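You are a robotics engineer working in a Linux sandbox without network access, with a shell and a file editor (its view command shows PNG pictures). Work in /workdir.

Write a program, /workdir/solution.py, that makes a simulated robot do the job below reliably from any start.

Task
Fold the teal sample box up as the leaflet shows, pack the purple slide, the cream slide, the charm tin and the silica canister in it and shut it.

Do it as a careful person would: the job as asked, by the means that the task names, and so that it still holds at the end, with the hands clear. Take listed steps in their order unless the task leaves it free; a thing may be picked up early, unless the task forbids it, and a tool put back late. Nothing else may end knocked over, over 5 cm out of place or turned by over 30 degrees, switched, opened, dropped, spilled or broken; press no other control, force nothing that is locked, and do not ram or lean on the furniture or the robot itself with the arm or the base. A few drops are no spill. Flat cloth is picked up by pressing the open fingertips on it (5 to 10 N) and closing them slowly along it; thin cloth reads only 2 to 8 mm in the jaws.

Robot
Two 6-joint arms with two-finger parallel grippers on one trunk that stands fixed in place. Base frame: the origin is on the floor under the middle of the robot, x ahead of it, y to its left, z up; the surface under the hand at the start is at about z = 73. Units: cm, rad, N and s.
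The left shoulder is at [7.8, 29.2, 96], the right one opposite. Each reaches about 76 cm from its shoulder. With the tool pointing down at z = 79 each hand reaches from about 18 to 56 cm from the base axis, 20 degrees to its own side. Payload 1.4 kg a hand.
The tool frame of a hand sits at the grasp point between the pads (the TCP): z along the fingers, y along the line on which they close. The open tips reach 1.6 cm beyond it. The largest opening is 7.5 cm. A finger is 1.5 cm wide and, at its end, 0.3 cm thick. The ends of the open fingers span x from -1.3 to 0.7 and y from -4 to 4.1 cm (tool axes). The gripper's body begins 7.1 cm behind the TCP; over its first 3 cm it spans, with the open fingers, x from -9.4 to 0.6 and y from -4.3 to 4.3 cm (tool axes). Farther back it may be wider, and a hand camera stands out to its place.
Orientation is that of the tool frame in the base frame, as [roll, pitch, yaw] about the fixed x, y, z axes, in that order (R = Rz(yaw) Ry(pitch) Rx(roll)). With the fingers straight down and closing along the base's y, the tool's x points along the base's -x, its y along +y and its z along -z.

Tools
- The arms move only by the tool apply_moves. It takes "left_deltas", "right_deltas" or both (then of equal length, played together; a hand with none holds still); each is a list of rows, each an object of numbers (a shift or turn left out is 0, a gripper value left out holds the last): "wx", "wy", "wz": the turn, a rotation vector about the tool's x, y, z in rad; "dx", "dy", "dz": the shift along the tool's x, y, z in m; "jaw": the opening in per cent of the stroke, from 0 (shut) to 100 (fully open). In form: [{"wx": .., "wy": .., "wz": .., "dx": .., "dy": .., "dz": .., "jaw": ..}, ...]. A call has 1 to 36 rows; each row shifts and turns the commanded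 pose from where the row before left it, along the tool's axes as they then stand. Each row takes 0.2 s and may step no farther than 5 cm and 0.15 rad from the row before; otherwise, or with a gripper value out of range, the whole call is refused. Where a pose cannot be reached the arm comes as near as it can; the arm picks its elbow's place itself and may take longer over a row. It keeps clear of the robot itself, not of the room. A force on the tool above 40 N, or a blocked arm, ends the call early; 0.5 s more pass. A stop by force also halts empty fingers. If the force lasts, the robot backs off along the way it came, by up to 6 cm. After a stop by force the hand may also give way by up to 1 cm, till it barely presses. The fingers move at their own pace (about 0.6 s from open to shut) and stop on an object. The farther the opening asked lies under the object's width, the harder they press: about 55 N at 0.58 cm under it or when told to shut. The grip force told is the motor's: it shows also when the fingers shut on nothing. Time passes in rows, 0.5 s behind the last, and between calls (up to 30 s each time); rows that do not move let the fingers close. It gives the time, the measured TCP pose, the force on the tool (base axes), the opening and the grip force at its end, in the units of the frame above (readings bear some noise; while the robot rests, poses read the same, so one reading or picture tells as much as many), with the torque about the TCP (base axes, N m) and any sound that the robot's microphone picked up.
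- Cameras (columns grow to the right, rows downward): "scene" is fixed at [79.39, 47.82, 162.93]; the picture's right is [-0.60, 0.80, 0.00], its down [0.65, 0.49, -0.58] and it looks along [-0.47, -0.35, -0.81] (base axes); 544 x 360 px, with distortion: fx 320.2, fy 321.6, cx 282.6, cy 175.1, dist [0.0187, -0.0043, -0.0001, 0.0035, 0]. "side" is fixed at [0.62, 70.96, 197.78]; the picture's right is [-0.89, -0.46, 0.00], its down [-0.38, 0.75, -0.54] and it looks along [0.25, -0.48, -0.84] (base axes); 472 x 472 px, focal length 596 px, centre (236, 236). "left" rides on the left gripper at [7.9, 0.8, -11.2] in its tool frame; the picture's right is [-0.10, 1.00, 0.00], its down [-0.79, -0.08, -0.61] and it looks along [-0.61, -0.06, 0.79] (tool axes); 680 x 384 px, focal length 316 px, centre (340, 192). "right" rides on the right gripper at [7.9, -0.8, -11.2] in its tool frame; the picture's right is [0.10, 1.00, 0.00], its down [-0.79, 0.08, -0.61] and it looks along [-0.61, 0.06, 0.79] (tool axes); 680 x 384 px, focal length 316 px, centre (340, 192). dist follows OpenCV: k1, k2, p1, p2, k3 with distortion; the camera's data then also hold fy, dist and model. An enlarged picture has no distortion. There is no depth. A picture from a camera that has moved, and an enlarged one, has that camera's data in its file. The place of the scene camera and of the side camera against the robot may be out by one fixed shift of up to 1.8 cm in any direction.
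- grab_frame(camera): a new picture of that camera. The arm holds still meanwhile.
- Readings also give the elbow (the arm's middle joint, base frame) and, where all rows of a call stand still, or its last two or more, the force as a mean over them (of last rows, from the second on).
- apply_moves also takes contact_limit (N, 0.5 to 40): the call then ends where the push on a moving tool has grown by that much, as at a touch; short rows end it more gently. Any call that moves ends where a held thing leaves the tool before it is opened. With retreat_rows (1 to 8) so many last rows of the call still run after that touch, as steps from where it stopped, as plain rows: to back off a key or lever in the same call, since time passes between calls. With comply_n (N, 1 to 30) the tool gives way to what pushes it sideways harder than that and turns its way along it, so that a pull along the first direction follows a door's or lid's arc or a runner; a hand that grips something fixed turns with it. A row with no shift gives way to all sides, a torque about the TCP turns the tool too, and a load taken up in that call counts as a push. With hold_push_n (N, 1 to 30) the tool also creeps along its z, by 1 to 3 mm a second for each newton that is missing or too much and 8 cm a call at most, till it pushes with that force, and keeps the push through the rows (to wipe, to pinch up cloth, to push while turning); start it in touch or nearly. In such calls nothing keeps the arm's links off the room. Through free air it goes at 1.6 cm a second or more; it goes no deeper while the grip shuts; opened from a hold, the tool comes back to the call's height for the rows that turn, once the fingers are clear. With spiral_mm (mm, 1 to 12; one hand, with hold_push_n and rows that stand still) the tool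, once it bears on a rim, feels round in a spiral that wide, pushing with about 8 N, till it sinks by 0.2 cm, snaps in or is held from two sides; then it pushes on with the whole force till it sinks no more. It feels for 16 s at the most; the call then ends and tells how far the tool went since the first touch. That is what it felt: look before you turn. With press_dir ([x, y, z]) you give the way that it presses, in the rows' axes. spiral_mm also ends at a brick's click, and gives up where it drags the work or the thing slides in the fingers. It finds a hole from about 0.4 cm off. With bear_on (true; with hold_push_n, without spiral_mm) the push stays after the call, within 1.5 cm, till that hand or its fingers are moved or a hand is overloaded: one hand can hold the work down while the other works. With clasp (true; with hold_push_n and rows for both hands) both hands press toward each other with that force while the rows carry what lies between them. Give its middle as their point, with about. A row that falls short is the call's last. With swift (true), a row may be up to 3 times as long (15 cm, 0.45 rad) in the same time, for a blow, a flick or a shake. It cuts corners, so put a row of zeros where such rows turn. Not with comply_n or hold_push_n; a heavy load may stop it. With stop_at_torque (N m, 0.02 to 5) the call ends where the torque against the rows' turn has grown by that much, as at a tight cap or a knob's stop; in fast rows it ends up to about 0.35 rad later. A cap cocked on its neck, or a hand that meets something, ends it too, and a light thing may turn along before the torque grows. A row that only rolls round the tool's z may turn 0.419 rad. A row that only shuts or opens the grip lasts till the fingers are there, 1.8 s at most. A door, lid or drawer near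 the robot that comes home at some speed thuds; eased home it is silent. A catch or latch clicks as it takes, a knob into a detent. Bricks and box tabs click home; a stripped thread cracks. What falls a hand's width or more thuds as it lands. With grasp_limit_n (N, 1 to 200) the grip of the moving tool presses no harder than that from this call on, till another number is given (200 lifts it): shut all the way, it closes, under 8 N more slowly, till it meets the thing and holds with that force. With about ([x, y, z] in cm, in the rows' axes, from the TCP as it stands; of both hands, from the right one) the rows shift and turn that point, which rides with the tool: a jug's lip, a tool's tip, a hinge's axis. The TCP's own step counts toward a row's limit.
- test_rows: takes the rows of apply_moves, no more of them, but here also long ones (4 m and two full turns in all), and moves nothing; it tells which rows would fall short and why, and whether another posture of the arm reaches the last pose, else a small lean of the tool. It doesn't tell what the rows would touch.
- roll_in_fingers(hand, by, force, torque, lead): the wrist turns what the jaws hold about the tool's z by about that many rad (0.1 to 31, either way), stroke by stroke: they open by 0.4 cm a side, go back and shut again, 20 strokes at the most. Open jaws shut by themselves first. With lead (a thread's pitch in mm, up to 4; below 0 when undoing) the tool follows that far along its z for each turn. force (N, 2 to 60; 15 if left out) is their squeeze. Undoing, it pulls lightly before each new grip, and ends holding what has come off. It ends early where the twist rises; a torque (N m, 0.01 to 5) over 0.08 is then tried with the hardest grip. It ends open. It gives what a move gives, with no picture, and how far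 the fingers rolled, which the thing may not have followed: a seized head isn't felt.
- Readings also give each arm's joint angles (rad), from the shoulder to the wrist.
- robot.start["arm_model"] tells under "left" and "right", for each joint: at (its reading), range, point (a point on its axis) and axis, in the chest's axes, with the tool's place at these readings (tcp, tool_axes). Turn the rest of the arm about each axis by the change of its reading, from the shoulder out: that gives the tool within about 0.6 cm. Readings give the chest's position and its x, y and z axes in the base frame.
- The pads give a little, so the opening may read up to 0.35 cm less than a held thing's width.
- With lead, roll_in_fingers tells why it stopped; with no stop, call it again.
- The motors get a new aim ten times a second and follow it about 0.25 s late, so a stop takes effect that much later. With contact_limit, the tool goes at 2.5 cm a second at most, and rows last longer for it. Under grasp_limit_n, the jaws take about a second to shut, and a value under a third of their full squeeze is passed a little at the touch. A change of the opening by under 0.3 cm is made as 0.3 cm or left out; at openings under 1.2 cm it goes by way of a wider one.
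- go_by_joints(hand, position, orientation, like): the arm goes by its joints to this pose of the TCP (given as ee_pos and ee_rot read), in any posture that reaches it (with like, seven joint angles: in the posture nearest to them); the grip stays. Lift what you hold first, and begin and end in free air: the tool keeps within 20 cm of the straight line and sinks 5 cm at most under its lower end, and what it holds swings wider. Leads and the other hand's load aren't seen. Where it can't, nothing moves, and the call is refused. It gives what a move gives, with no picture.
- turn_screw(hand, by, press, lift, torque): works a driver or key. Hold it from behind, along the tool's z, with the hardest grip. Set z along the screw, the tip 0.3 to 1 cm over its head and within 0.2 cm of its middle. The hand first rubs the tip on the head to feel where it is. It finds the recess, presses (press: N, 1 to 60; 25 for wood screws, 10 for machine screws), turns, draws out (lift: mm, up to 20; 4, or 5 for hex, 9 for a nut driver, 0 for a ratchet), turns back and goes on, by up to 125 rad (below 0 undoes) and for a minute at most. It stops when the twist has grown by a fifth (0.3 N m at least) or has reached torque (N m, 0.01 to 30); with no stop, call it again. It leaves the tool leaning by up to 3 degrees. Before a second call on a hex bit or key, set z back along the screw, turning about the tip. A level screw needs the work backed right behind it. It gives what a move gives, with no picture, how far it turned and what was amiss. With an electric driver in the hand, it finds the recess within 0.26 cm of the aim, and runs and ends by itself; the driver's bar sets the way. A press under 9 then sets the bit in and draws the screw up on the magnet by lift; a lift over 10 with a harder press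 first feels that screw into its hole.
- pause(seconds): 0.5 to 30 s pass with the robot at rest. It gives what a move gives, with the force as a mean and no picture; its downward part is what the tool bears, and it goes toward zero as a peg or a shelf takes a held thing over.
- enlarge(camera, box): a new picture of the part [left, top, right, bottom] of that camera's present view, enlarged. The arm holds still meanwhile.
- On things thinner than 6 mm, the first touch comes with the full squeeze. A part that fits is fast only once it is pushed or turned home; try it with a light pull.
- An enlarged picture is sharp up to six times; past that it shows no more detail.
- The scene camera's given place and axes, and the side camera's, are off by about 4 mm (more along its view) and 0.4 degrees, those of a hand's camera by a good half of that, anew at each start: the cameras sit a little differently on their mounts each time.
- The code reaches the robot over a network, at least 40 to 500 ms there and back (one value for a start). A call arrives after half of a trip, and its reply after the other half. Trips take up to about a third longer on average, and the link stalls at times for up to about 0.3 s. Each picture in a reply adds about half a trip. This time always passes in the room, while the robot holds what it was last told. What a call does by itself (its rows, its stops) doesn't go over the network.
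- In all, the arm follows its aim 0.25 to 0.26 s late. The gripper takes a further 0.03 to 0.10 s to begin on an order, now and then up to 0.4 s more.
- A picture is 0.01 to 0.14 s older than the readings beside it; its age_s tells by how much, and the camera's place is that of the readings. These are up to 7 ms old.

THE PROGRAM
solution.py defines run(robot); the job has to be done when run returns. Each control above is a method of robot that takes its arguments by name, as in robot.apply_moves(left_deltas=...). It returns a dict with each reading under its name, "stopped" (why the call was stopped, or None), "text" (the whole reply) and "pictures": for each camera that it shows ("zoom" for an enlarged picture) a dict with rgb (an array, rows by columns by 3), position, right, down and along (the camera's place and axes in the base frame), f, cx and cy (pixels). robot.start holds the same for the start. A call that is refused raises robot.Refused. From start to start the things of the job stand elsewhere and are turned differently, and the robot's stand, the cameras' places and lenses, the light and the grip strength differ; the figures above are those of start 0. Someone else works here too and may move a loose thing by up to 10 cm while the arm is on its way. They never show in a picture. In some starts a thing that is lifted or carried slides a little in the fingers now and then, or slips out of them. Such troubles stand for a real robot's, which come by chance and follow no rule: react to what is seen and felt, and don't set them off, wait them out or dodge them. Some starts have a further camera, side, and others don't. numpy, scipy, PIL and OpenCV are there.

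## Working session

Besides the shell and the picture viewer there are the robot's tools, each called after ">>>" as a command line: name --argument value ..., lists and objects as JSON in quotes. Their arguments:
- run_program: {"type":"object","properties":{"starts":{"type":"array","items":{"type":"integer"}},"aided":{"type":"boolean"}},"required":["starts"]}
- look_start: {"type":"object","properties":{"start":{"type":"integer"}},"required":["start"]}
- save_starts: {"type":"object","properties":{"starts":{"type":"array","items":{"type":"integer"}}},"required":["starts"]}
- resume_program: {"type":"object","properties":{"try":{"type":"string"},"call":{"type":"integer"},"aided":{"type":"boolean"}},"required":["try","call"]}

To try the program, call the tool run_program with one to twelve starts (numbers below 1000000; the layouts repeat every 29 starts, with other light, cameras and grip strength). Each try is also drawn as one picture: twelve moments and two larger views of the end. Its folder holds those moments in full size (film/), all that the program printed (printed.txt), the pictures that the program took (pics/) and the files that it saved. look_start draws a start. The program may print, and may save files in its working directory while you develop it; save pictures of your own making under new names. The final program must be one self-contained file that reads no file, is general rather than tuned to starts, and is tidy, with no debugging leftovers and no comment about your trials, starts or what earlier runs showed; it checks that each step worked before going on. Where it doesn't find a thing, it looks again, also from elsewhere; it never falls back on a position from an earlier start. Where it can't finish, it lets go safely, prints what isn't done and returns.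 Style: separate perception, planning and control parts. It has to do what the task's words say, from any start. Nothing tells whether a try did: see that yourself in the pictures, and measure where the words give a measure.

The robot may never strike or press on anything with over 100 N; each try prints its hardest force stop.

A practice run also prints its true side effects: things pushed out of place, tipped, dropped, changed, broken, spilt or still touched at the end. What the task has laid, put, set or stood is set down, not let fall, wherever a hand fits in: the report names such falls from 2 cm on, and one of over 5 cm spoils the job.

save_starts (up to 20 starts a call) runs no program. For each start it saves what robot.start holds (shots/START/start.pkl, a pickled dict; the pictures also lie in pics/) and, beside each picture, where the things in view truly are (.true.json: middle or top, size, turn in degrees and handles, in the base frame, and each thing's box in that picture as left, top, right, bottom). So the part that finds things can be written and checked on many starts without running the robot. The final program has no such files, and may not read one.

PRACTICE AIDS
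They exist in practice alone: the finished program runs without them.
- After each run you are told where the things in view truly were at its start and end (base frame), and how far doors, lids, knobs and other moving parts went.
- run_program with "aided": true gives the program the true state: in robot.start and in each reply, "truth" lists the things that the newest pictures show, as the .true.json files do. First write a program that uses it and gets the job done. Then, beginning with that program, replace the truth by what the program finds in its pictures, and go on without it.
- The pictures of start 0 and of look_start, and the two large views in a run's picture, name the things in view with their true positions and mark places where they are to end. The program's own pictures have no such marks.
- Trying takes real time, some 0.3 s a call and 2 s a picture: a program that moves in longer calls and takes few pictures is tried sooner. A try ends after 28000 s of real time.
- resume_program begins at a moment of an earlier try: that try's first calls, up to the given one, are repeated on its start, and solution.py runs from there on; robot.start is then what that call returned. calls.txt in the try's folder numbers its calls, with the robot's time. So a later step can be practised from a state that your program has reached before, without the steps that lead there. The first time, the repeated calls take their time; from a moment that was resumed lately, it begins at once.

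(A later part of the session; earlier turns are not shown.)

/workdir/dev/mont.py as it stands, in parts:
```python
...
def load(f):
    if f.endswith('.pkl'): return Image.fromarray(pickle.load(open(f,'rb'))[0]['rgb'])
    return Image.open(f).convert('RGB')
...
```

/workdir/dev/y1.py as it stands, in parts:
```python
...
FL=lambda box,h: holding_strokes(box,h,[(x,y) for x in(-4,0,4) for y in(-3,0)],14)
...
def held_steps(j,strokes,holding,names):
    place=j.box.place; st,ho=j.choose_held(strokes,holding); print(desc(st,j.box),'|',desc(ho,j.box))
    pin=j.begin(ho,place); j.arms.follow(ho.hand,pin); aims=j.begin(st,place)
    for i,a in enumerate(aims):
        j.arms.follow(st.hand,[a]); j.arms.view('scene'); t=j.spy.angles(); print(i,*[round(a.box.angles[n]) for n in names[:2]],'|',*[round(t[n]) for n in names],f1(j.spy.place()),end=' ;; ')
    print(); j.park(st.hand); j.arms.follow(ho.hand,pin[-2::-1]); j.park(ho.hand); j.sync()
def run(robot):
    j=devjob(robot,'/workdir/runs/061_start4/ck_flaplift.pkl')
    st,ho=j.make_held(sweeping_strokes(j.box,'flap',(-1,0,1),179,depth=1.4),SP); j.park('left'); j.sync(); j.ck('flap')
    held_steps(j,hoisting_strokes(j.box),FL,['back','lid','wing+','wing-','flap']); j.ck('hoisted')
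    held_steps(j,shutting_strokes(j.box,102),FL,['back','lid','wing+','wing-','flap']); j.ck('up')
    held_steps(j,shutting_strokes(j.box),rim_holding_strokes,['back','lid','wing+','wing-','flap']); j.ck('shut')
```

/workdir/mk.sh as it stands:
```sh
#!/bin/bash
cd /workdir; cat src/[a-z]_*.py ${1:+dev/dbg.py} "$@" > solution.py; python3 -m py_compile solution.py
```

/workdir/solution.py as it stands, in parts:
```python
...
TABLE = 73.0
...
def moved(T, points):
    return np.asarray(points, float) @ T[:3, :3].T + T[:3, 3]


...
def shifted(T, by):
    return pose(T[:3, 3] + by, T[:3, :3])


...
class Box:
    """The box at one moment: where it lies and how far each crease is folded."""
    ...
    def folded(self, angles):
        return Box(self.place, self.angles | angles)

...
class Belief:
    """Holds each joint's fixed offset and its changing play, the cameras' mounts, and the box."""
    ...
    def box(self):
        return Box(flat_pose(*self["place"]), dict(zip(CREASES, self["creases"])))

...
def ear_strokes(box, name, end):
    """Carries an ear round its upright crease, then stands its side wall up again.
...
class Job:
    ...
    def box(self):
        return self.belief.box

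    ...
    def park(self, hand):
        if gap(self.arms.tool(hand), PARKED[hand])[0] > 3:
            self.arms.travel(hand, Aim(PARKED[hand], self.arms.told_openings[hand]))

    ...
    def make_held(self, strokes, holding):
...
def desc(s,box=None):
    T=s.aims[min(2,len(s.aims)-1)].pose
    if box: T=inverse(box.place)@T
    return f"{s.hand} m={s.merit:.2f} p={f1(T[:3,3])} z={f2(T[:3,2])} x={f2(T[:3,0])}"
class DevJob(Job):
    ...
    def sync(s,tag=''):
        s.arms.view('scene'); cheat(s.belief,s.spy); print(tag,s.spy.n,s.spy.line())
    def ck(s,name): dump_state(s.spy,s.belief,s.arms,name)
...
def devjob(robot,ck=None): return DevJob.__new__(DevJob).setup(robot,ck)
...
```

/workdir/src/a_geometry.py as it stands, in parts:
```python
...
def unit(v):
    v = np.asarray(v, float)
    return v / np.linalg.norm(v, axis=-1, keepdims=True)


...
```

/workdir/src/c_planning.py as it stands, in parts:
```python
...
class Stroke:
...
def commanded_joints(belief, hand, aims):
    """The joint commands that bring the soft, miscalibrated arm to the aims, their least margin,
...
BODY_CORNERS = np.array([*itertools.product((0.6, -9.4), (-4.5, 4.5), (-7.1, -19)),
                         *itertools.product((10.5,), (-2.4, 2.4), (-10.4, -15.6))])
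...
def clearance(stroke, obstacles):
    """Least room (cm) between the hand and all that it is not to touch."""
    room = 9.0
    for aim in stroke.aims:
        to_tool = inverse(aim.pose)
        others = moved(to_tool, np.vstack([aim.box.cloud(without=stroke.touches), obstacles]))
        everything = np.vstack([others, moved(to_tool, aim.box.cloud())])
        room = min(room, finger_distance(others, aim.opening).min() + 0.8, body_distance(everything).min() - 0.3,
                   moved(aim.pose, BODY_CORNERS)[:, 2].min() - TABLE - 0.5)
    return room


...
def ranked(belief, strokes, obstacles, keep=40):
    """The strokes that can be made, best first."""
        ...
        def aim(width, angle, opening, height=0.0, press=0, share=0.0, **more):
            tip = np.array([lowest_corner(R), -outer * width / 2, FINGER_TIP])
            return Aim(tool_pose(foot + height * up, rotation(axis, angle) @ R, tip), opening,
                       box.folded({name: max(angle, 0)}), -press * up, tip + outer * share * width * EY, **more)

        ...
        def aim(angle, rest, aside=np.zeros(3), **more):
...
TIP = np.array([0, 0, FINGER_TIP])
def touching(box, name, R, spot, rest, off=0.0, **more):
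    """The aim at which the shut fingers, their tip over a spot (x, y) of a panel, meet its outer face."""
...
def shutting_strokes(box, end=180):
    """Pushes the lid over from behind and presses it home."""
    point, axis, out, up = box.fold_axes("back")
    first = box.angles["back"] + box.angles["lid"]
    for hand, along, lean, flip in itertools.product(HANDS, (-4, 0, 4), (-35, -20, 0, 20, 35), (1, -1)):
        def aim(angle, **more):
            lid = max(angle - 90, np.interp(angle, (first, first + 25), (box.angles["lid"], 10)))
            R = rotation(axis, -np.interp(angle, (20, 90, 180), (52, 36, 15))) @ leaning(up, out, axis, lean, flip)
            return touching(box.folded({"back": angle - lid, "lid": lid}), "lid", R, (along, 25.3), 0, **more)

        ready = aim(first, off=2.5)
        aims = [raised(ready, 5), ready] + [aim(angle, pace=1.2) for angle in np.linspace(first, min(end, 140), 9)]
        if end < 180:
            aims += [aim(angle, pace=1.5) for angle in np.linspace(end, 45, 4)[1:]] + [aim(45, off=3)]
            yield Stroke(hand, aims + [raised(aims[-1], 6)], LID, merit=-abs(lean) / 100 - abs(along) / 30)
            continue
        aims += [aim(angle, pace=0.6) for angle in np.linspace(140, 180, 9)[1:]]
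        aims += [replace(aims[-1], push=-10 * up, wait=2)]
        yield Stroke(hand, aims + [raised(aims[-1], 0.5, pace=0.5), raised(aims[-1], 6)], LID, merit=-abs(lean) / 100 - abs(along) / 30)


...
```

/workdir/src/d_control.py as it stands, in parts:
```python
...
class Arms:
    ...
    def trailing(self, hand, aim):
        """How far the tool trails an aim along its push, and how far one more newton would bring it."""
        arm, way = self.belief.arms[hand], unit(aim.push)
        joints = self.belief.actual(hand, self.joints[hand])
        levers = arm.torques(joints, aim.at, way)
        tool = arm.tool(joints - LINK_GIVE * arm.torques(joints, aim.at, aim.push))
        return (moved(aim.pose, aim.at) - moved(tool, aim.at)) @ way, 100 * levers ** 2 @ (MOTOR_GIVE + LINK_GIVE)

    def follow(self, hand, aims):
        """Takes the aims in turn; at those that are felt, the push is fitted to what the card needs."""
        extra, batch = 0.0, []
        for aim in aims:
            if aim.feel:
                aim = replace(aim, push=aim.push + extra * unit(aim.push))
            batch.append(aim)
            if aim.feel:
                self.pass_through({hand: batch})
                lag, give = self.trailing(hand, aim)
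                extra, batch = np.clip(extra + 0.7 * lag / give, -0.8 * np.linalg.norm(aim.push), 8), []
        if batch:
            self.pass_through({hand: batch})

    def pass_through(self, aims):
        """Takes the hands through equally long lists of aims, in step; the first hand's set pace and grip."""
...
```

>>> resume_program --try "061_start4" --call 402 --aided true

```text
start 4: the program crashed; ended at 1166 s after 54 calls; force stops 0; side effects: none; picture: runs/062_start4/film.png
truly, at the start (base frame, cm): teal sample box middle [41.2, 5.8, 73.1], turned -179.0 degrees; purple slide middle [29.1, 44.7, 75.2], turned -108.0 degrees; teal sample box inside top [41.2, 5.6, 73.3], turned -179.0 degrees; cream slide middle [52.5, 45.4, 75.2], turned 34.0 degrees; charm tin middle [26.9, -25.5, 74.1], turned 13.0 degrees; silica canister middle [43.0, -36.8, 74.5], turned 57.0 degrees; teal sample box inner wall middle [41.0, 22.9, 73.1], turned to -0.0 degrees (shut 90.0, open 0.0); teal sample box right front ear middle [27.5, 15.8, 73.1], turned to -0.0 degrees (shut 90.0, open 0.0); teal sample box wall top middle [41.0, 19.7, 73.1], turned to -0.0 degrees (shut 90.0, open 0.0); teal sample box front wall middle [41.1, 16.4, 73.1], turned to -0.0 degrees (shut 90.0, open 0.0); teal sample box right side middle [27.6, 5.6, 73.1], turned to 0.0 degrees (shut 90.0, open 0.0); teal sample box right back ear middle [27.8, -4.7, 73.1], turned to 0.0 degrees (shut 90.0, open 0.0); teal sample box right lid wing middle [29.1, -15.5, 73.1], turned to 0.0 degrees (shut 90.0, open 0.0); teal sample box left front ear middle [54.7, 16.2, 73.1], turned to -0.0 degrees (shut 90.0, open 0.0); teal sample box back wall middle [41.4, -4.8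, 73.1], turned to -0.0 degrees (shut 90.0, open 0.0); teal sample box lid middle [41.5, -14.9, 73.1], turned to -0.0 degrees (shut 90.0, open 0.0)
truly, at the end (base frame, cm): teal sample box middle [41.7, 8.4, 73.1], turned -177.0 degrees; purple slide middle [29.1, 44.7, 75.2], turned -108.0 degrees; teal sample box inside top [41.7, 8.3, 73.3], turned -177.0 degrees; cream slide middle [52.5, 45.4, 75.2], turned 34.0 degrees; charm tin middle [26.6, -25.5, 74.1], turned 14.0 degrees; silica canister middle [43.0, -36.8, 74.5], turned 57.0 degrees; teal sample box wall top middle [41.4, 15.8, 79.1], turned to 82.3 degrees (shut 90.0, open 0.0); teal sample box lid flap middle [43.0, -18.6, 78.2], turned to 95.5 degrees (shut 90.0, open 0.0); teal sample box front wall middle [41.4, 16.1, 76.1], turned to 89.6 degrees (shut 90.0, open 0.0); teal sample box inner wall middle [41.4, 15.4, 76.2], turned to 97.0 degrees (shut 90.0, open 0.0); teal sample box right lid wing middle [32.2, -12.6, 76.8], turned to 83.9 degrees (shut 90.0, open 0.0); teal sample box right side middle [31.0, 7.9, 76.1], turned to 88.8 degrees (shut 90.0, open 0.0); teal sample box lid middle [42.7, -12.2, 74.5], turned to 7.7 degrees (shut 90.0, open 0.0); teal sample box left lid wing middle [52.7, -11.7, 76.8], turned to 93.6 degrees (shut 90.0, open 0.0); teal sample box left side middle [52.4, 8.9, 76.1], turned to 88.7 degrees (shut 90.0, open 0.0); teal sample box right back ear middle [34.3, 0.2, 76.2], turned to 80.0 degrees (shut 90.0, open 0.0)
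truly, parts that move: teal sample box inner wall turns from 90 (shut) to 0 (open) degrees: -0 at the start, -0 to 97 on the way, 97 at the end; teal sample box right front ear turns from 90 (shut) to 0 (open) degrees: -0 at the start, -0 to -0 on the way, -0 at the end; teal sample box wall top turns from 90 (shut) to 0 (open) degrees: -0 at the start, -0 to 83.5 on the way, 82.3 at the end; teal sample box front wall turns from 90 (shut) to 0 (open) degrees: -0 at the start, -0 to 89.6 on the way, 89.6 at the end; teal sample box right side turns from 90 (shut) to 0 (open) degrees: 0 at the start, 0 to 90.1 on the way, 88.8 at the end; teal sample box right back ear turns from 90 (shut) to 0 (open) degrees: 0 at the start, 0 to 80.1 on the way, 80 at the end; teal sample box right lid wing turns from 90 (shut) to 0 (open) degrees: 0 at the start, 0 to 94.6 on the way, 83.9 at the end; teal sample box left front ear turns from 90 (shut) to 0 (open) degrees: -0 at the start, -0 to 89.6 on the way, 89.6 at the end
 422 [41.7 8.2 -177.0] flap=96 be+=79? be-=75? w+=94 w-=94
CK flap call 422
right m=-0.54 p=[10.1 21.3 3.5] z=[-0.14 -0.00 -0.99] x=[-0.00 1.00 -0.00] | left m=0.00 p=[-4.0 -0.5 1.8] z=[0.03 0.50 -0.87] x=[-0.05 -0.86 -0.50]
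0 0 0 | 0 0 94 94 96 [41.7 8.2 -177.0] ;; 1 0 0 | 0 0 94 94 96 [41.7 8.2 -177.0] ;; 2 0 0 | 0 0 82 94 96 [41.8 8.2 -176.0] ;; 3 11 6 | 13 -7 83 94 96 [41.8 8.2 -176.0] ;; 4 22 10 | 16 9 83 94 96 [41.7 8.3 -177.0] ;; 5 33 10 | 18 15 84 94 96 [41.6 8.5 -178.0] ;; 6 44 10 | 19 22 84 94 96 [41.5 8.6 -178.0] ;; 7 55 10 | 21 31 84 94 96 [41.4 8.9 -180.0] ;; 8 38 0 | 21 27 85 94 96 [41.7 8.4 -177.0] ;; 9 22 0 | 8 20 84 94 96 [41.7 8.4 -177.0] ;; 10 22 0 | 2 8 84 94 96 [41.7 8.4 -177.0] ;; 11 22 0 | 2 8 84 94 96 [41.7 8.4 -177.0] ;; 
 456 [41.7 8.4 -177.0] back=2? lid=8 flap=96 be+=80 be-=76? w+=84 w-=94
CK hoisted call 456
Traceback (most recent call last):
  File "solution.py", line 1447, in run
    held_steps(j,shutting_strokes(j.box,102),FL,['back','lid','wing+','wing-','flap']); j.ck('up')
    ~~~~~~~~~~^^^^^^^^^^^^^^^^^^^^^^^^^^^^^^^^^^^^^^^^^^^^^^^^^^^^^^^^^^^^^^^^^^^^^^^^
  File "solution.py", line 1438, in held_steps
    place=j.box.place; st,ho=j.choose_held(strokes,holding); print(desc(st,j.box),'|',desc(ho,j.box))
                             ~~~~~~~~~~~~~^^^^^^^^^^^^^^^^^
  File "solution.py", line 1285, in choose_held
    raise Unfinished("no way to reach with both hands")
<run_path>.Unfinished: no way to reach with both hands
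```

```bash
cd /workdir && python3 - <<'E'
p='/workdir/src/c_planning.py'; s=open(p).read()
s=s.replace('''            return touching(box.folded({"back": angle - lid, "lid": lid}), "lid", R, (along, 25.3), 0, **more)

        ready = aim(first, off=2.5)
''','''            shape = box.folded({"back": angle - lid, "lid": lid})
            choices = (touching(shape, "lid", R, (along, y), 0, **more) for y in np.arange(25.3, 28, 0.25))
            return next(aim for aim in choices if moved(aim.pose, TIP)[2] > TABLE + 0.4)

        ready = aim(first)
        ready = replace(ready, pose=shifted(ready.pose, 3 * out), push=np.zeros(3))
''')
s=s.replace("np.linspace(first, min(end, 140), 9)]","first + (min(end, 140) - first) * np.linspace(0, 1, 10) ** 1.3]")
open(p,'w').write(s)
p='/workdir/dev/y1.py'; s=open(p).read()
a=s.index('def run(robot)')
s=s[:a]+'''def run(robot):
    j=devjob(robot,'/workdir/runs/062_start4/ck_hoisted.pkl')
    held_steps(j,shutting_strokes(j.box,102),FL,['back','lid','wing+','wing-','flap']); j.ck('up')
    held_steps(j,shutting_strokes(j.box),rim_holding_strokes,['back','lid','wing+','wing-','flap']); j.ck('shut')
'''
open(p,'w').write(s)
E
./mk.sh dev/y1.py; cat > tmp/t3.py <<'E'
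import pickle,sys
exec(open('/workdir/solution.py').read())
d=pickle.load(open('/workdir/runs/062_start4/ck_hoisted.pkl','rb')); b=Belief(d['start']); b.mean=d['mean']; box=b.box; O=np.zeros((0,3))
for nm,g in(('up',shutting_strokes(box,102)),('shut',shutting_strokes(box.folded({'back':45})))):
    g=list(g); r=ranked(b,g,O); print(nm,len(g),len(r),sum(s.joints is not None and commanded_joints(b,s.hand,s.aims)[1]>.03 for s in g))
    for s in r[:4]: print('  ',desc(s,box),round(clearance(s,O),1))
E
python3 tmp/t3.py
```

```text
Traceback (most recent call last):
  File "<string>", line 1045, in shutting_strokes
  File "<string>", line 1043, in aim
StopIteration

The above exception was the direct cause of the following exception:

Traceback (most recent call last):
  File "/workdir/tmp/t3.py", line 5, in <module>
    g=list(g); r=ranked(b,g,O); print(nm,len(g),len(r),sum(s.joints is not None and commanded_joints(b,s.hand,s.aims)[1]>.03 for s in g))
RuntimeError: generator raised StopIteration
```

>>> resume_program --try "062_start4" --call 456 --aided true

```text
start 4: the program crashed; ended at 1166 s after 0 calls; force stops 0; side effects: none; picture: runs/063_start4/film.png
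truly, at the start (base frame, cm): teal sample box middle [41.2, 5.8, 73.1], turned -179.0 degrees; purple slide middle [29.1, 44.7, 75.2], turned -108.0 degrees; teal sample box inside top [41.2, 5.6, 73.3], turned -179.0 degrees; cream slide middle [52.5, 45.4, 75.2], turned 34.0 degrees; charm tin middle [26.9, -25.5, 74.1], turned 13.0 degrees; silica canister middle [43.0, -36.8, 74.5], turned 57.0 degrees; teal sample box inner wall middle [41.0, 22.9, 73.1], turned to -0.0 degrees (shut 90.0, open 0.0); teal sample box right front ear middle [27.5, 15.8, 73.1], turned to -0.0 degrees (shut 90.0, open 0.0); teal sample box wall top middle [41.0, 19.7, 73.1], turned to -0.0 degrees (shut 90.0, open 0.0); teal sample box front wall middle [41.1, 16.4, 73.1], turned to -0.0 degrees (shut 90.0, open 0.0); teal sample box right side middle [27.6, 5.6, 73.1], turned to 0.0 degrees (shut 90.0, open 0.0); teal sample box right back ear middle [27.8, -4.7, 73.1], turned to 0.0 degrees (shut 90.0, open 0.0); teal sample box right lid wing middle [29.1, -15.5, 73.1], turned to 0.0 degrees (shut 90.0, open 0.0); teal sample box left front ear middle [54.7, 16.2, 73.1], turned to -0.0 degrees (shut 90.0, open 0.0); teal sample box back wall middle [41.4, -4.8, 73.1], turned to -0.0 degrees (shut 90.0, open 0.0); teal sample box lid middle [41.5, -14.9, 73.1], turned to -0.0 degrees (shut 90.0, open 0.0)
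truly, at the end (base frame, cm): teal sample box middle [41.7, 8.4, 73.1], turned -177.0 degrees; purple slide middle [29.1, 44.7, 75.2], turned -108.0 degrees; teal sample box inside top [41.7, 8.3, 73.3], turned -177.0 degrees; cream slide middle [52.5, 45.4, 75.2], turned 34.0 degrees; charm tin middle [26.6, -25.5, 74.1], turned 14.0 degrees; silica canister middle [43.0, -36.8, 74.5], turned 57.0 degrees; teal sample box wall top middle [41.4, 15.8, 79.1], turned to 82.3 degrees (shut 90.0, open 0.0); teal sample box lid flap middle [43.0, -18.6, 78.2], turned to 95.5 degrees (shut 90.0, open 0.0); teal sample box front wall middle [41.4, 16.1, 76.1], turned to 89.6 degrees (shut 90.0, open 0.0); teal sample box inner wall middle [41.4, 15.4, 76.2], turned to 97.0 degrees (shut 90.0, open 0.0); teal sample box right lid wing middle [32.2, -12.6, 76.8], turned to 83.9 degrees (shut 90.0, open 0.0); teal sample box right side middle [31.0, 7.9, 76.1], turned to 88.8 degrees (shut 90.0, open 0.0); teal sample box lid middle [42.7, -12.2, 74.5], turned to 7.7 degrees (shut 90.0, open 0.0); teal sample box left lid wing middle [52.7, -11.7, 76.8], turned to 93.6 degrees (shut 90.0, open 0.0); teal sample box left side middle [52.4, 8.9, 76.1], turned to 88.7 degrees (shut 90.0, open 0.0); teal sample box right back ear middle [34.3, 0.2, 76.2], turned to 80.0 degrees (shut 90.0, open 0.0)
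truly, parts that move: teal sample box inner wall turns from 90 (shut) to 0 (open) degrees: -0 at the start, -0 to 97 on the way, 97 at the end; teal sample box right front ear turns from 90 (shut) to 0 (open) degrees: -0 at the start, -0 to -0 on the way, -0 at the end; teal sample box wall top turns from 90 (shut) to 0 (open) degrees: -0 at the start, -0 to 83.5 on the way, 82.3 at the end; teal sample box front wall turns from 90 (shut) to 0 (open) degrees: -0 at the start, -0 to 89.6 on the way, 89.6 at the end; teal sample box right side turns from 90 (shut) to 0 (open) degrees: 0 at the start, 0 to 90 on the way, 88.8 at the end; teal sample box right back ear turns from 90 (shut) to 0 (open) degrees: 0 at the start, 0 to 80.1 on the way, 80 at the end; teal sample box right lid wing turns from 90 (shut) to 0 (open) degrees: 0 at the start, 0 to 94.5 on the way, 83.9 at the end; teal sample box left front ear turns from 90 (shut) to 0 (open) degrees: -0 at the start, -0 to -0 on the way, -0 at the end
Traceback (most recent call last):
  File "solution.py", line 1045, in shutting_strokes
    ready = aim(first)
  File "solution.py", line 1043, in aim
    return next(aim for aim in choices if moved(aim.pose, TIP)[2] > TABLE + 0.4)
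StopIteration

The above exception was the direct cause of the following exception:

Traceback (most recent call last):
  File "solution.py", line 1448, in run
    held_steps(j,shutting_strokes(j.box,102),FL,['back','lid','wing+','wing-','flap']); j.ck('up')
    ~~~~~~~~~~^^^^^^^^^^^^^^^^^^^^^^^^^^^^^^^^^^^^^^^^^^^^^^^^^^^^^^^^^^^^^^^^^^^^^^^^
  File "solution.py", line 1441, in held_steps
    place=j.box.place; st,ho=j.choose_held(strokes,holding); print(desc(st,j.box),'|',desc(ho,j.box))
                             ~~~~~~~~~~~~~^^^^^^^^^^^^^^^^^
  File "solution.py", line 1266, in choose_held
    strokes = ranked(self.belief, strokes, self.obstacles, 20)
  File "solution.py", line 746, in ranked
    for stroke in strokes:
                  ^^^^^^^
RuntimeError: generator raised StopIteration
```

```bash
cd /workdir && python3 - <<'E'
p='/workdir/src/c_planning.py'; s=open(p).read()
s=s.replace("return next(aim for aim in choices if moved(aim.pose, TIP)[2] > TABLE + 0.4)","return max(choices, key=lambda aim: min(moved(aim.pose, TIP)[2], TABLE + 0.4))")
s=s.replace("moved(aim.pose, BODY_CORNERS)[:, 2].min() - TABLE - 0.5)","moved(aim.pose, BODY_CORNERS)[:, 2].min() - TABLE - 0.5, 9 * (moved(aim.pose, TIP)[2] - TABLE + 0.3))")
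open(p,'w').write(s)
E
./mk.sh dev/y1.py; python3 tmp/t3.py
```

```text
up 60 9 9
   right m=0.00 p=[0.0 27.9 1.6] z=[-0.00 -0.79 -0.62] x=[1.00 -0.00 -0.00] 1.9
   right m=-0.13 p=[4.0 27.9 1.6] z=[-0.00 -0.79 -0.62] x=[1.00 -0.00 -0.00] 1.9
   right m=-0.14 p=[-4.0 27.9 1.6] z=[-0.00 -0.79 -0.62] x=[1.00 -0.00 -0.00] 1.9
   right m=-0.20 p=[0.5 27.9 1.5] z=[-0.34 -0.74 -0.58] x=[0.94 -0.27 -0.21] 1.4
shut 60 6 6
   right m=-0.20 p=[0.5 20.8 14.1] z=[-0.34 -0.66 -0.67] x=[0.94 -0.24 -0.24] 3.2
   right m=-0.33 p=[4.5 20.8 14.1] z=[-0.34 -0.66 -0.67] x=[0.94 -0.24 -0.24] 3.2
   right m=-0.35 p=[0.9 20.8 13.9] z=[-0.57 -0.57 -0.58] x=[0.82 -0.40 -0.41] 3.0
   right m=-0.48 p=[-3.1 20.8 13.9] z=[-0.57 -0.57 -0.58] x=[0.82 -0.40 -0.41] 1.6
```

>>> resume_program --try "062_start4" --call 456 --aided true

```text
start 4: the program crashed; ended at 1214 s after 44 calls; force stops 0; side effects: none; picture: runs/064_start4/film.png
truly, at the start (base frame, cm): teal sample box middle [41.2, 5.8, 73.1], turned -179.0 degrees; purple slide middle [29.1, 44.7, 75.2], turned -108.0 degrees; teal sample box inside top [41.2, 5.6, 73.3], turned -179.0 degrees; cream slide middle [52.5, 45.4, 75.2], turned 34.0 degrees; charm tin middle [26.9, -25.5, 74.1], turned 13.0 degrees; silica canister middle [43.0, -36.8, 74.5], turned 57.0 degrees; teal sample box inner wall middle [41.0, 22.9, 73.1], turned to -0.0 degrees (shut 90.0, open 0.0); teal sample box right front ear middle [27.5, 15.8, 73.1], turned to -0.0 degrees (shut 90.0, open 0.0); teal sample box wall top middle [41.0, 19.7, 73.1], turned to -0.0 degrees (shut 90.0, open 0.0); teal sample box front wall middle [41.1, 16.4, 73.1], turned to -0.0 degrees (shut 90.0, open 0.0); teal sample box right side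 middle [27.6, 5.6, 73.1], turned to 0.0 degrees (shut 90.0, open 0.0); teal sample box right back ear middle [27.8, -4.7, 73.1], turned to 0.0 degrees (shut 90.0, open 0.0); teal sample box right lid wing middle [29.1, -15.5, 73.1], turned to 0.0 degrees (shut 90.0, open 0.0); teal sample box left front ear middle [54.7, 16.2, 73.1], turned to -0.0 degrees (shut 90.0, open 0.0); teal sample box back wall middle [41.4, -4.8, 73.1], turned to -0.0 degrees (shut 90.0, open 0.0); teal sample box lid middle [41.5, -14.9, 73.1], turned to -0.0 degrees (shut 90.0, open 0.0)
truly, at the end (base frame, cm): teal sample box middle [41.8, 8.4, 73.1], turned -177.0 degrees; purple slide middle [29.1, 44.7, 75.2], turned -108.0 degrees; teal sample box inside top [41.8, 8.2, 73.3], turned -177.0 degrees; cream slide middle [52.5, 45.4, 75.2], turned 34.0 degrees; charm tin middle [26.6, -25.5, 74.1], turned 14.0 degrees; silica canister middle [43.0, -36.8, 74.5], turned 57.0 degrees; teal sample box lid flap middle [43.0, -17.4, 80.8], turned to 94.3 degrees (shut 90.0, open 0.0); teal sample box wall top middle [41.5, 15.7, 79.1], turned to 82.2 degrees (shut 90.0, open 0.0); teal sample box front wall middle [41.5, 16.1, 76.1], turned to 89.6 degrees (shut 90.0, open 0.0); teal sample box inner wall middle [41.5, 15.4, 76.2], turned to 97.0 degrees (shut 90.0, open 0.0); teal sample box right lid wing middle [32.3, -11.8, 78.2], turned to 83.9 degrees (shut 90.0, open 0.0); teal sample box lid middle [42.7, -11.8, 76.0], turned to 19.5 degrees (shut 90.0, open 0.0); teal sample box right side middle [31.1, 7.9, 76.1], turned to 88.8 degrees (shut 90.0, open 0.0); teal sample box left lid wing middle [52.8, -10.8, 78.2], turned to 93.6 degrees (shut 90.0, open 0.0); teal sample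 box left side middle [52.5, 8.9, 76.1], turned to 88.8 degrees (shut 90.0, open 0.0); teal sample box right back ear middle [34.4, 0.2, 76.2], turned to 80.0 degrees (shut 90.0, open 0.0)
truly, parts that move: teal sample box inner wall turns from 90 (shut) to 0 (open) degrees: -0 at the start, -0 to 97 on the way, 97 at the end; teal sample box right front ear turns from 90 (shut) to 0 (open) degrees: -0 at the start, -0 to -0 on the way, -0 at the end; teal sample box wall top turns from 90 (shut) to 0 (open) degrees: -0 at the start, -0 to 82.3 on the way, 82.2 at the end; teal sample box front wall turns from 90 (shut) to 0 (open) degrees: -0 at the start, -0 to 89.6 on the way, 89.6 at the end; teal sample box right side turns from 90 (shut) to 0 (open) degrees: 0 at the start, 0 to 88.8 on the way, 88.8 at the end; teal sample box right back ear turns from 90 (shut) to 0 (open) degrees: 0 at the start, 0 to 80 on the way, 80 at the end; teal sample box right lid wing turns from 90 (shut) to 0 (open) degrees: 0 at the start, 0 to 83.9 on the way, 83.9 at the end; teal sample box left front ear turns from 90 (shut) to 0 (open) degrees: -0 at the start, -0 to 90 on the way, 89.8 at the end
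right m=0.00 p=[0.0 27.9 1.6] z=[-0.00 -0.79 -0.62] x=[1.00 -0.00 -0.00] | left m=-0.00 p=[0.2 -0.5 1.8] z=[-0.23 0.45 -0.87] x=[0.39 -0.77 -0.50]
0 2 8 | 2 8 84 94 96 [41.7 8.4 -177.0] ;; 1 2 8 | 2 8 84 94 96 [41.7 8.4 -177.0] ;; 2 2 8 | 2 8 84 94 96 [41.7 8.4 -177.0] ;; 3 7 8 | 4 10 84 94 96 [41.7 8.4 -177.0] ;; 4 14 9 | 9 13 84 94 96 [41.7 8.4 -177.0] ;; 5 22 10 | 14 18 84 94 96 [41.7 8.4 -177.0] ;; 6 32 10 | 16 28 84 94 96 [41.7 8.4 -177.0] ;; 7 43 10 | 17 40 84 94 96 [41.7 8.4 -177.0] ;; 8 54 10 | 18 56 84 94 96 [41.7 8.4 -177.0] ;; 9 66 10 | 4 63 84 94 95 [41.7 8.4 -177.0] ;; 10 79 10 | 2 63 84 94 95 [41.7 8.4 -177.0] ;; 11 90 12 | 2 22 84 94 95 [41.8 8.4 -177.0] ;; 12 73 10 | 2 22 84 94 95 [41.8 8.4 -177.0] ;; 13 54 10 | 2 22 84 94 95 [41.8 8.4 -177.0] ;; 14 35 10 | 2 22 84 94 95 [41.8 8.4 -177.0] ;; 15 35 10 | 2 19 84 94 95 [41.8 8.4 -177.0] ;; 16 35 10 | 2 19 84 94 94 [41.8 8.4 -177.0] ;; 
 500 [41.8 8.4 -177.0] back=2? lid=20 flap=94 be+=80? be-=76? w+=84 w-=94
CK up call 500
Traceback (most recent call last):
  File "solution.py", line 1449, in run
    held_steps(j,shutting_strokes(j.box),rim_holding_strokes,['back','lid','wing+','wing-','flap']); j.ck('shut')
    ~~~~~~~~~~^^^^^^^^^^^^^^^^^^^^^^^^^^^^^^^^^^^^^^^^^^^^^^^^^^^^^^^^^^^^^^^^^^^^^^^^^^^^^^^^^^^^^
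  File "solution.py", line 1441, in held_steps
    place=j.box.place; st,ho=j.choose_held(strokes,holding); print(desc(st,j.box),'|',desc(ho,j.box))
                             ~~~~~~~~~~~~~^^^^^^^^^^^^^^^^^
  File "solution.py", line 1288, in choose_held
    raise Unfinished("no way to reach with both hands")
<run_path>.Unfinished: no way to reach with both hands
```

```bash
cd /workdir
python3 - <<'E'
p='/workdir/dev/y1.py'; s=open(p).read()
a=s.index('def run(robot)')
s=s[:a]+'''def run(robot):
    j=devjob(robot,'/workdir/runs/062_start4/ck_hoisted.pkl')
    for n in('back ear+','back ear-'):
        st,ho=j.make_held(ear_strokes(j.box,n,172),FL); print(desc(st,j.box),'|',desc(ho,j.box)); j.park(ho.hand); j.sync()
    j.ck('ears')
    held_steps(j,shutting_strokes(j.box,102),FL,['back','lid','wing+','wing-','flap']); j.ck('up')
    held_steps(j,shutting_strokes(j.box),rim_holding_strokes,['back','lid','wing+','wing-','flap']); j.ck('shut')
'''
open(p,'w').write(s)
E
./mk.sh dev/y1.py; cat > tmp/t3.py <<'E'
import pickle,sys
exec(open('/workdir/solution.py').read())
d=pickle.load(open('/workdir/runs/062_start4/ck_hoisted.pkl','rb')); b=Belief(d['start']); b.mean=d['mean']; box=b.box; O=np.zeros((0,3))
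B0=Box(box.place,{'side+':87,'side-':87})
for nm,g in[(n+str(e),ear_strokes(bx,n,e)) for bx,ns in((box,('back ear+','back ear-')),(B0,('front ear+','front ear-','back ear+','back ear-'))) for n in ns for e in(152,176)]:
    g=list(g); r=ranked(b,g,O); print(nm,len(g),len(r),sum(s.joints is not None and commanded_joints(b,s.hand,s.aims)[1]>.03 for s in g),*[(desc(s,box),round(clearance(s,O),1)) for s in r[:1]])
E
python3 tmp/t3.py
```

```text
back ear+152 120 15 20 ('right m=-0.85 p=[7.0 9.2 4.6] z=[-0.08 -0.31 -0.95] x=[0.61 -0.77 0.20]', np.float64(2.8))
back ear+176 120 16 20 ('right m=-0.88 p=[7.0 9.2 4.6] z=[-0.08 -0.31 -0.95] x=[0.61 -0.77 0.20]', np.float64(3.0))
back ear-152 120 5 9 ('right m=-0.89 p=[-6.3 9.7 4.3] z=[-0.38 -0.42 -0.82] x=[0.65 -0.76 0.09]', np.float64(1.2))
back ear-176 120 5 9 ('right m=-0.87 p=[-6.3 9.7 4.3] z=[-0.38 -0.42 -0.82] x=[0.65 -0.76 0.09]', np.float64(1.4))
front ear+152 120 27 30 ('left m=-0.25 p=[12.8 -12.8 2.9] z=[-0.07 0.59 -0.81] x=[0.69 0.61 0.38]', np.float64(1.8))
front ear+176 120 29 30 ('left m=-0.25 p=[12.8 -12.8 2.9] z=[-0.07 0.59 -0.81] x=[0.69 0.61 0.38]', np.float64(1.9))
front ear-152 120 31 32 ('left m=-0.30 p=[-12.1 -12.8 3.0] z=[-0.07 0.59 -0.81] x=[0.71 0.60 0.37]', np.float64(1.8))
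front ear-176 120 32 32 ('left m=-0.29 p=[-12.1 -12.8 3.0] z=[-0.07 0.59 -0.81] x=[0.71 0.60 0.37]', np.float64(1.9))
back ear+152 120 21 23 ('right m=-0.25 p=[12.8 12.8 2.9] z=[-0.07 -0.59 -0.81] x=[0.69 -0.61 0.38]', np.float64(1.9))
back ear+176 120 22 23 ('right m=-0.25 p=[12.8 12.8 2.9] z=[-0.07 -0.59 -0.81] x=[0.69 -0.61 0.38]', np.float64(1.8))
back ear-152 120 9 9 ('right m=-0.32 p=[-12.7 12.7 2.8] z=[-0.35 -0.55 -0.76] x=[0.45 -0.81 0.38]', np.float64(1.5))
back ear-176 120 9 9 ('right m=-0.29 p=[-12.7 12.7 2.8] z=[-0.35 -0.55 -0.76] x=[0.45 -0.81 0.38]', np.float64(1.5))
```

>>> resume_program --try "062_start4" --call 456 --aided true

```text
start 4: the program crashed; ended at 1180 s after 6 calls; force stops 0; side effects: sample box is still touched; picture: runs/065_start4/film.png
truly, at the start (base frame, cm): teal sample box middle [41.2, 5.8, 73.1], turned -179.0 degrees; purple slide middle [29.1, 44.7, 75.2], turned -108.0 degrees; teal sample box inside top [41.2, 5.6, 73.3], turned -179.0 degrees; cream slide middle [52.5, 45.4, 75.2], turned 34.0 degrees; charm tin middle [26.9, -25.5, 74.1], turned 13.0 degrees; silica canister middle [43.0, -36.8, 74.5], turned 57.0 degrees; teal sample box inner wall middle [41.0, 22.9, 73.1], turned to -0.0 degrees (shut 90.0, open 0.0); teal sample box right front ear middle [27.5, 15.8, 73.1], turned to -0.0 degrees (shut 90.0, open 0.0); teal sample box wall top middle [41.0, 19.7, 73.1], turned to -0.0 degrees (shut 90.0, open 0.0); teal sample box front wall middle [41.1, 16.4, 73.1], turned to -0.0 degrees (shut 90.0, open 0.0); teal sample box right side middle [27.6, 5.6, 73.1], turned to 0.0 degrees (shut 90.0, open 0.0); teal sample box right back ear middle [27.8, -4.7, 73.1], turned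 to 0.0 degrees (shut 90.0, open 0.0); teal sample box right lid wing middle [29.1, -15.5, 73.1], turned to 0.0 degrees (shut 90.0, open 0.0); teal sample box left front ear middle [54.7, 16.2, 73.1], turned to -0.0 degrees (shut 90.0, open 0.0); teal sample box back wall middle [41.4, -4.8, 73.1], turned to -0.0 degrees (shut 90.0, open 0.0); teal sample box lid middle [41.5, -14.9, 73.1], turned to -0.0 degrees (shut 90.0, open 0.0)
truly, at the end (base frame, cm): teal sample box middle [41.7, 8.4, 73.1], turned -177.0 degrees; purple slide middle [29.1, 44.7, 75.2], turned -108.0 degrees; teal sample box inside top [41.7, 8.2, 73.3], turned -177.0 degrees; cream slide middle [52.5, 45.4, 75.2], turned 34.0 degrees; charm tin middle [26.6, -25.5, 74.1], turned 14.0 degrees; silica canister middle [43.0, -36.8, 74.5], turned 57.0 degrees; teal sample box inner wall middle [41.4, 15.4, 76.2], turned to 97.0 degrees (shut 90.0, open 0.0); teal sample box left side middle [52.4, 8.9, 76.1], turned to 88.8 degrees (shut 90.0, open 0.0); teal sample box front wall middle [41.4, 16.1, 76.1], turned to 89.6 degrees (shut 90.0, open 0.0); teal sample box right back ear middle [34.3, 0.2, 76.2], turned to 80.0 degrees (shut 90.0, open 0.0); teal sample box wall top middle [41.4, 15.8, 79.1], turned to 82.3 degrees (shut 90.0, open 0.0); teal sample box left back ear middle [50.0, 0.8, 76.2], turned to 76.1 degrees (shut 90.0, open 0.0); teal sample box back wall middle [42.2, -2.2, 73.2], turned to 1.9 degrees (shut 90.0, open 0.0); teal sample box right lid wing middle [32.3, -12.6, 76.8], turned to 83.9 degrees (shut 90.0, open 0.0); teal sample box right side middle [31.0, 7.9, 76.1], turned to 88.8 degrees (shut 90.0, open 0.0); teal sample box lid middle [42.7, -12.2, 74.5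], turned to 7.7 degrees (shut 90.0, open 0.0)
truly, parts that move: teal sample box inner wall turns from 90 (shut) to 0 (open) degrees: -0 at the start, -0 to 97 on the way, 97 at the end; teal sample box right front ear turns from 90 (shut) to 0 (open) degrees: -0 at the start, -0 to -0 on the way, -0 at the end; teal sample box wall top turns from 90 (shut) to 0 (open) degrees: -0 at the start, -0 to 82.3 on the way, 82.3 at the end; teal sample box front wall turns from 90 (shut) to 0 (open) degrees: -0 at the start, -0 to 89.6 on the way, 89.6 at the end; teal sample box right side turns from 90 (shut) to 0 (open) degrees: 0 at the start, 0 to 88.8 on the way, 88.8 at the end; teal sample box right back ear turns from 90 (shut) to 0 (open) degrees: 0 at the start, 0 to 80 on the way, 80 at the end; teal sample box right lid wing turns from 90 (shut) to 0 (open) degrees: 0 at the start, 0 to 83.9 on the way, 83.9 at the end; teal sample box left front ear turns from 90 (shut) to 0 (open) degrees: -0 at the start, -0 to -0 on the way, -0 at the end
   look 462 right 0.53
solution.py:34: RuntimeWarning: invalid value encountered in divide
  return v / np.linalg.norm(v, axis=-1, keepdims=True)
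  r = _umath_linalg.det(a, signature=signature)
Traceback (most recent call last):
  File "solution.py", line 1449, in run
    st,ho=j.make_held(ear_strokes(j.box,n,172),FL); print(desc(st,j.box),'|',desc(ho,j.box)); j.park(ho.hand); j.sync()
          ~~~~~~~~~~~^^^^^^^^^^^^^^^^^^^^^^^^^^^^^
  File "solution.py", line 1308, in make_held
    self.arms.follow(stroke.hand, self.begin(stroke, place))
    ~~~~~~~~~~~~~~~~^^^^^^^^^^^^^^^^^^^^^^^^^^^^^^^^^^^^^^^^
  File "solution.py", line 1138, in follow
    self.pass_through({hand: batch})
    ~~~~~~~~~~~~~~~~~^^^^^^^^^^^^^^^
  File "solution.py", line 1151, in pass_through
    path += [(poses, openings) for poses in legs(last, goal, aim.pace) + [goal] * aim.wait]
                                            ~~~~^^^^^^^^^^^^^^^^^^^^^^
  File "solution.py", line 1087, in legs
    gaps = [gap(starts[hand], goals[hand]) for hand in goals]
            ~~~^^^^^^^^^^^^^^^^^^^^^^^^^^^
  File "solution.py", line 93, in gap
    return np.linalg.norm(B[:3, 3] - A[:3, 3]), np.linalg.norm(turn_vector(A[:3, :3].T @ B[:3, :3]))
                                                               ~~~~~~~~~~~^^^^^^^^^^^^^^^^^^^^^^^^^
  File "solution.py", line 55, in turn_vector
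    return Rotation.from_matrix(R).as_rotvec()
           ~~~~~~~~~~~~~~~~~~~~^^^
  File "scipy/spatial/transform/_rotation.pyx", line 1159, in scipy.spatial.transform._rotation.Rotation.from_matrix
numpy.linalg.LinAlgError: SVD did not converge
```

```bash
cd /workdir && python3 - <<'E'
p='/workdir/src/d_control.py'; s=open(p).read()
s=s.replace('''            if aim.feel:
                aim = replace(aim, push=aim.push + extra * unit(aim.push))
            batch.append(aim)
            if aim.feel:
                self.pass_through({hand: batch})
                lag, give = self.trailing(hand, aim)
''','''            if not (aim.feel and np.any(aim.push)):
                batch.append(aim)
            else:
                aim = replace(aim, push=aim.push + extra * unit(aim.push))
                self.pass_through({hand: batch + [aim]})
                lag, give = self.trailing(hand, aim)
''').replace("np.clip(extra + 0.7 * lag / give, -0.8 * np.linalg.norm(aim.push), 8), []","np.clip(extra + 0.7 * lag / give, -0.8 * planned, 8), []").replace("                aim = replace(aim, push=aim.push + extra * unit(aim.push))\n","                planned = np.linalg.norm(aim.push)\n                aim = replace(aim, push=max(planned + extra, 0.1) * unit(aim.push))\n")
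open(p,'w').write(s)
E
./mk.sh dev/y1.py
```

```text
(no output)
```

>>> resume_program --try "062_start4" --call 456 --aided true

```text
start 4: the program crashed; ended at 1213 s after 21 calls; force stops 0; side effects: none; picture: runs/066_start4/film.png
truly, at the start (base frame, cm): teal sample box middle [41.2, 5.8, 73.1], turned -179.0 degrees; purple slide middle [29.1, 44.7, 75.2], turned -108.0 degrees; teal sample box inside top [41.2, 5.6, 73.3], turned -179.0 degrees; cream slide middle [52.5, 45.4, 75.2], turned 34.0 degrees; charm tin middle [26.9, -25.5, 74.1], turned 13.0 degrees; silica canister middle [43.0, -36.8, 74.5], turned 57.0 degrees; teal sample box inner wall middle [41.0, 22.9, 73.1], turned to -0.0 degrees (shut 90.0, open 0.0); teal sample box right front ear middle [27.5, 15.8, 73.1], turned to -0.0 degrees (shut 90.0, open 0.0); teal sample box wall top middle [41.0, 19.7, 73.1], turned to -0.0 degrees (shut 90.0, open 0.0); teal sample box front wall middle [41.1, 16.4, 73.1], turned to -0.0 degrees (shut 90.0, open 0.0); teal sample box right side middle [27.6, 5.6, 73.1], turned to 0.0 degrees (shut 90.0, open 0.0); teal sample box right back ear middle [27.8, -4.7, 73.1], turned to 0.0 degrees (shut 90.0, open 0.0); teal sample box right lid wing middle [29.1, -15.5, 73.1], turned to 0.0 degrees (shut 90.0, open 0.0); teal sample box left front ear middle [54.7, 16.2, 73.1], turned to -0.0 degrees (shut 90.0, open 0.0); teal sample box back wall middle [41.4, -4.8, 73.1], turned to -0.0 degrees (shut 90.0, open 0.0); teal sample box lid middle [41.5, -14.9, 73.1], turned to -0.0 degrees (shut 90.0, open 0.0)
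truly, at the end (base frame, cm): teal sample box middle [41.8, 8.4, 73.1], turned -177.0 degrees; purple slide middle [29.1, 44.7, 75.2], turned -108.0 degrees; teal sample box inside top [41.8, 8.2, 73.3], turned -177.0 degrees; cream slide middle [52.5, 45.4, 75.2], turned 34.0 degrees; charm tin middle [26.6, -25.5, 74.1], turned 14.0 degrees; silica canister middle [43.0, -36.8, 74.5], turned 57.0 degrees; teal sample box wall top middle [41.4, 15.7, 79.1], turned to 82.3 degrees (shut 90.0, open 0.0); teal sample box lid flap middle [43.0, -18.6, 78.2], turned to 95.5 degrees (shut 90.0, open 0.0); teal sample box front wall middle [41.4, 16.1, 76.1], turned to 89.6 degrees (shut 90.0, open 0.0); teal sample box inner wall middle [41.5, 15.4, 76.2], turned to 97.0 degrees (shut 90.0, open 0.0); teal sample box right lid wing middle [32.3, -12.6, 76.8], turned to 83.9 degrees (shut 90.0, open 0.0); teal sample box right side middle [31.1, 7.9, 76.1], turned to 88.9 degrees (shut 90.0, open 0.0); teal sample box lid middle [42.7, -12.2, 74.6], turned to 7.8 degrees (shut 90.0, open 0.0); teal sample box left lid wing middle [52.8, -11.7, 76.8], turned to 93.6 degrees (shut 90.0, open 0.0); teal sample box left side middle [52.5, 8.9, 76.1], turned to 88.8 degrees (shut 90.0, open 0.0); teal sample box right back ear middle [34.3, 1.0, 76.2], turned to 95.9 degrees (shut 90.0, open 0.0)
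truly, parts that move: teal sample box inner wall turns from 90 (shut) to 0 (open) degrees: -0 at the start, -0 to 97 on the way, 97 at the end; teal sample box right front ear turns from 90 (shut) to 0 (open) degrees: -0 at the start, -0 to -0 on the way, -0 at the end; teal sample box wall top turns from 90 (shut) to 0 (open) degrees: -0 at the start, -0 to 82.3 on the way, 82.3 at the end; teal sample box front wall turns from 90 (shut) to 0 (open) degrees: -0 at the start, -0 to 89.6 on the way, 89.6 at the end; teal sample box right side turns from 90 (shut) to 0 (open) degrees: 0 at the start, 0 to 88.9 on the way, 88.9 at the end; teal sample box right back ear turns from 90 (shut) to 0 (open) degrees: 0 at the start, 0 to 172 on the way, 95.9 at the end; teal sample box right lid wing turns from 90 (shut) to 0 (open) degrees: 0 at the start, 0 to 83.9 on the way, 83.9 at the end; teal sample box left front ear turns from 90 (shut) to 0 (open) degrees: -0 at the start, -0 to -0 on the way, -0 at the end
   look 462 right 0.55
right m=-0.87 p=[7.0 9.2 4.6] z=[-0.08 -0.31 -0.95] x=[0.61 -0.77 0.20] | left m=-0.00 p=[-3.8 -0.5 1.8] z=[-0.23 0.45 -0.87] x=[0.39 -0.77 -0.50]
 477 [41.8 8.4 -177.0] back=2? lid=8 flap=96 be+=96 be-=76? w+=84 w-=94
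Traceback (most recent call last):
  File "solution.py", line 1450, in run
    st,ho=j.make_held(ear_strokes(j.box,n,172),FL); print(desc(st,j.box),'|',desc(ho,j.box)); j.park(ho.hand); j.sync()
          ~~~~~~~~~~~^^^^^^^^^^^^^^^^^^^^^^^^^^^^^
  File "solution.py", line 1306, in make_held
    stroke, hold = self.choose_held(strokes, holding)
                   ~~~~~~~~~~~~~~~~^^^^^^^^^^^^^^^^^^
  File "solution.py", line 1289, in choose_held
    raise Unfinished("no way to reach with both hands")
<run_path>.Unfinished: no way to reach with both hands
```

```bash
cd /workdir && python3 - <<'E'
p='/workdir/dev/y1.py'; s=open(p).read()
s=s.replace("st,ho=j.make_held(ear_strokes(j.box,n,172),FL)","st,ho=j.make_held(ear_strokes(j.box,n,170),rim_holding_strokes)")
open(p,'w').write(s)
E
./mk.sh dev/y1.py
```

```text
(no output)
```

>>> resume_program --try "062_start4" --call 456 --aided true

```text
start 4: the program crashed; ended at 1166 s after 0 calls; force stops 0; side effects: none; picture: runs/067_start4/film.png
truly, at the start (base frame, cm): teal sample box middle [41.2, 5.8, 73.1], turned -179.0 degrees; purple slide middle [29.1, 44.7, 75.2], turned -108.0 degrees; teal sample box inside top [41.2, 5.6, 73.3], turned -179.0 degrees; cream slide middle [52.5, 45.4, 75.2], turned 34.0 degrees; charm tin middle [26.9, -25.5, 74.1], turned 13.0 degrees; silica canister middle [43.0, -36.8, 74.5], turned 57.0 degrees; teal sample box inner wall middle [41.0, 22.9, 73.1], turned to -0.0 degrees (shut 90.0, open 0.0); teal sample box right front ear middle [27.5, 15.8, 73.1], turned to -0.0 degrees (shut 90.0, open 0.0); teal sample box wall top middle [41.0, 19.7, 73.1], turned to -0.0 degrees (shut 90.0, open 0.0); teal sample box front wall middle [41.1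, 16.4, 73.1], turned to -0.0 degrees (shut 90.0, open 0.0); teal sample box right side middle [27.6, 5.6, 73.1], turned to 0.0 degrees (shut 90.0, open 0.0); teal sample box right back ear middle [27.8, -4.7, 73.1], turned to 0.0 degrees (shut 90.0, open 0.0); teal sample box right lid wing middle [29.1, -15.5, 73.1], turned to 0.0 degrees (shut 90.0, open 0.0); teal sample box left front ear middle [54.7, 16.2, 73.1], turned to -0.0 degrees (shut 90.0, open 0.0); teal sample box back wall middle [41.4, -4.8, 73.1], turned to -0.0 degrees (shut 90.0, open 0.0); teal sample box lid middle [41.5, -14.9, 73.1], turned to -0.0 degrees (shut 90.0, open 0.0)
truly, at the end (base frame, cm): teal sample box middle [41.7, 8.4, 73.1], turned -177.0 degrees; purple slide middle [29.1, 44.7, 75.2], turned -108.0 degrees; teal sample box inside top [41.7, 8.3, 73.3], turned -177.0 degrees; cream slide middle [52.5, 45.4, 75.2], turned 34.0 degrees; charm tin middle [26.6, -25.5, 74.1], turned 14.0 degrees; silica canister middle [43.0, -36.8, 74.5], turned 57.0 degrees; teal sample box wall top middle [41.4, 15.8, 79.1], turned to 82.3 degrees (shut 90.0, open 0.0); teal sample box lid flap middle [43.0, -18.6, 78.2], turned to 95.5 degrees (shut 90.0, open 0.0); teal sample box front wall middle [41.4, 16.1, 76.1], turned to 89.6 degrees (shut 90.0, open 0.0); teal sample box inner wall middle [41.4, 15.4, 76.2], turned to 97.0 degrees (shut 90.0, open 0.0); teal sample box right lid wing middle [32.2, -12.6, 76.8], turned to 83.9 degrees (shut 90.0, open 0.0); teal sample box right side middle [31.0, 7.9, 76.1], turned to 88.8 degrees (shut 90.0, open 0.0); teal sample box lid middle [42.7, -12.2, 74.5], turned to 7.7 degrees (shut 90.0, open 0.0); teal sample box left lid wing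 middle [52.7, -11.7, 76.8], turned to 93.6 degrees (shut 90.0, open 0.0); teal sample box left side middle [52.4, 8.9, 76.1], turned to 88.7 degrees (shut 90.0, open 0.0); teal sample box right back ear middle [34.3, 0.2, 76.2], turned to 80.0 degrees (shut 90.0, open 0.0)
truly, parts that move: teal sample box inner wall turns from 90 (shut) to 0 (open) degrees: -0 at the start, -0 to 97 on the way, 97 at the end; teal sample box right front ear turns from 90 (shut) to 0 (open) degrees: -0 at the start, -0 to -0 on the way, -0 at the end; teal sample box wall top turns from 90 (shut) to 0 (open) degrees: -0 at the start, -0 to 82.3 on the way, 82.3 at the end; teal sample box front wall turns from 90 (shut) to 0 (open) degrees: -0 at the start, -0 to 89.6 on the way, 89.6 at the end; teal sample box right side turns from 90 (shut) to 0 (open) degrees: 0 at the start, 0 to 88.8 on the way, 88.8 at the end; teal sample box right back ear turns from 90 (shut) to 0 (open) degrees: 0 at the start, 0 to 80 on the way, 80 at the end; teal sample box right lid wing turns from 90 (shut) to 0 (open) degrees: 0 at the start, 0 to 83.9 on the way, 83.9 at the end; teal sample box left front ear turns from 90 (shut) to 0 (open) degrees: -0 at the start, -0 to -0 on the way, -0 at the end
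Traceback (most recent call last):
  File "solution.py", line 1450, in run
    st,ho=j.make_held(ear_strokes(j.box,n,170),rim_holding_strokes); print(desc(st,j.box),'|',desc(ho,j.box)); j.park(ho.hand); j.sync()
          ~~~~~~~~~~~^^^^^^^^^^^^^^^^^^^^^^^^^^^^^^^^^^^^^^^^^^^^^^
  File "solution.py", line 1306, in make_held
    stroke, hold = self.choose_held(strokes, holding)
                   ~~~~~~~~~~~~~~~~^^^^^^^^^^^^^^^^^^
  File "solution.py", line 1271, in choose_held
    swept = np.vstack([aim.box.cloud(without=holds[0].touches) for aim in stroke.aims[::3]])
                                             ~~~~~^^^
IndexError: list index out of range
```

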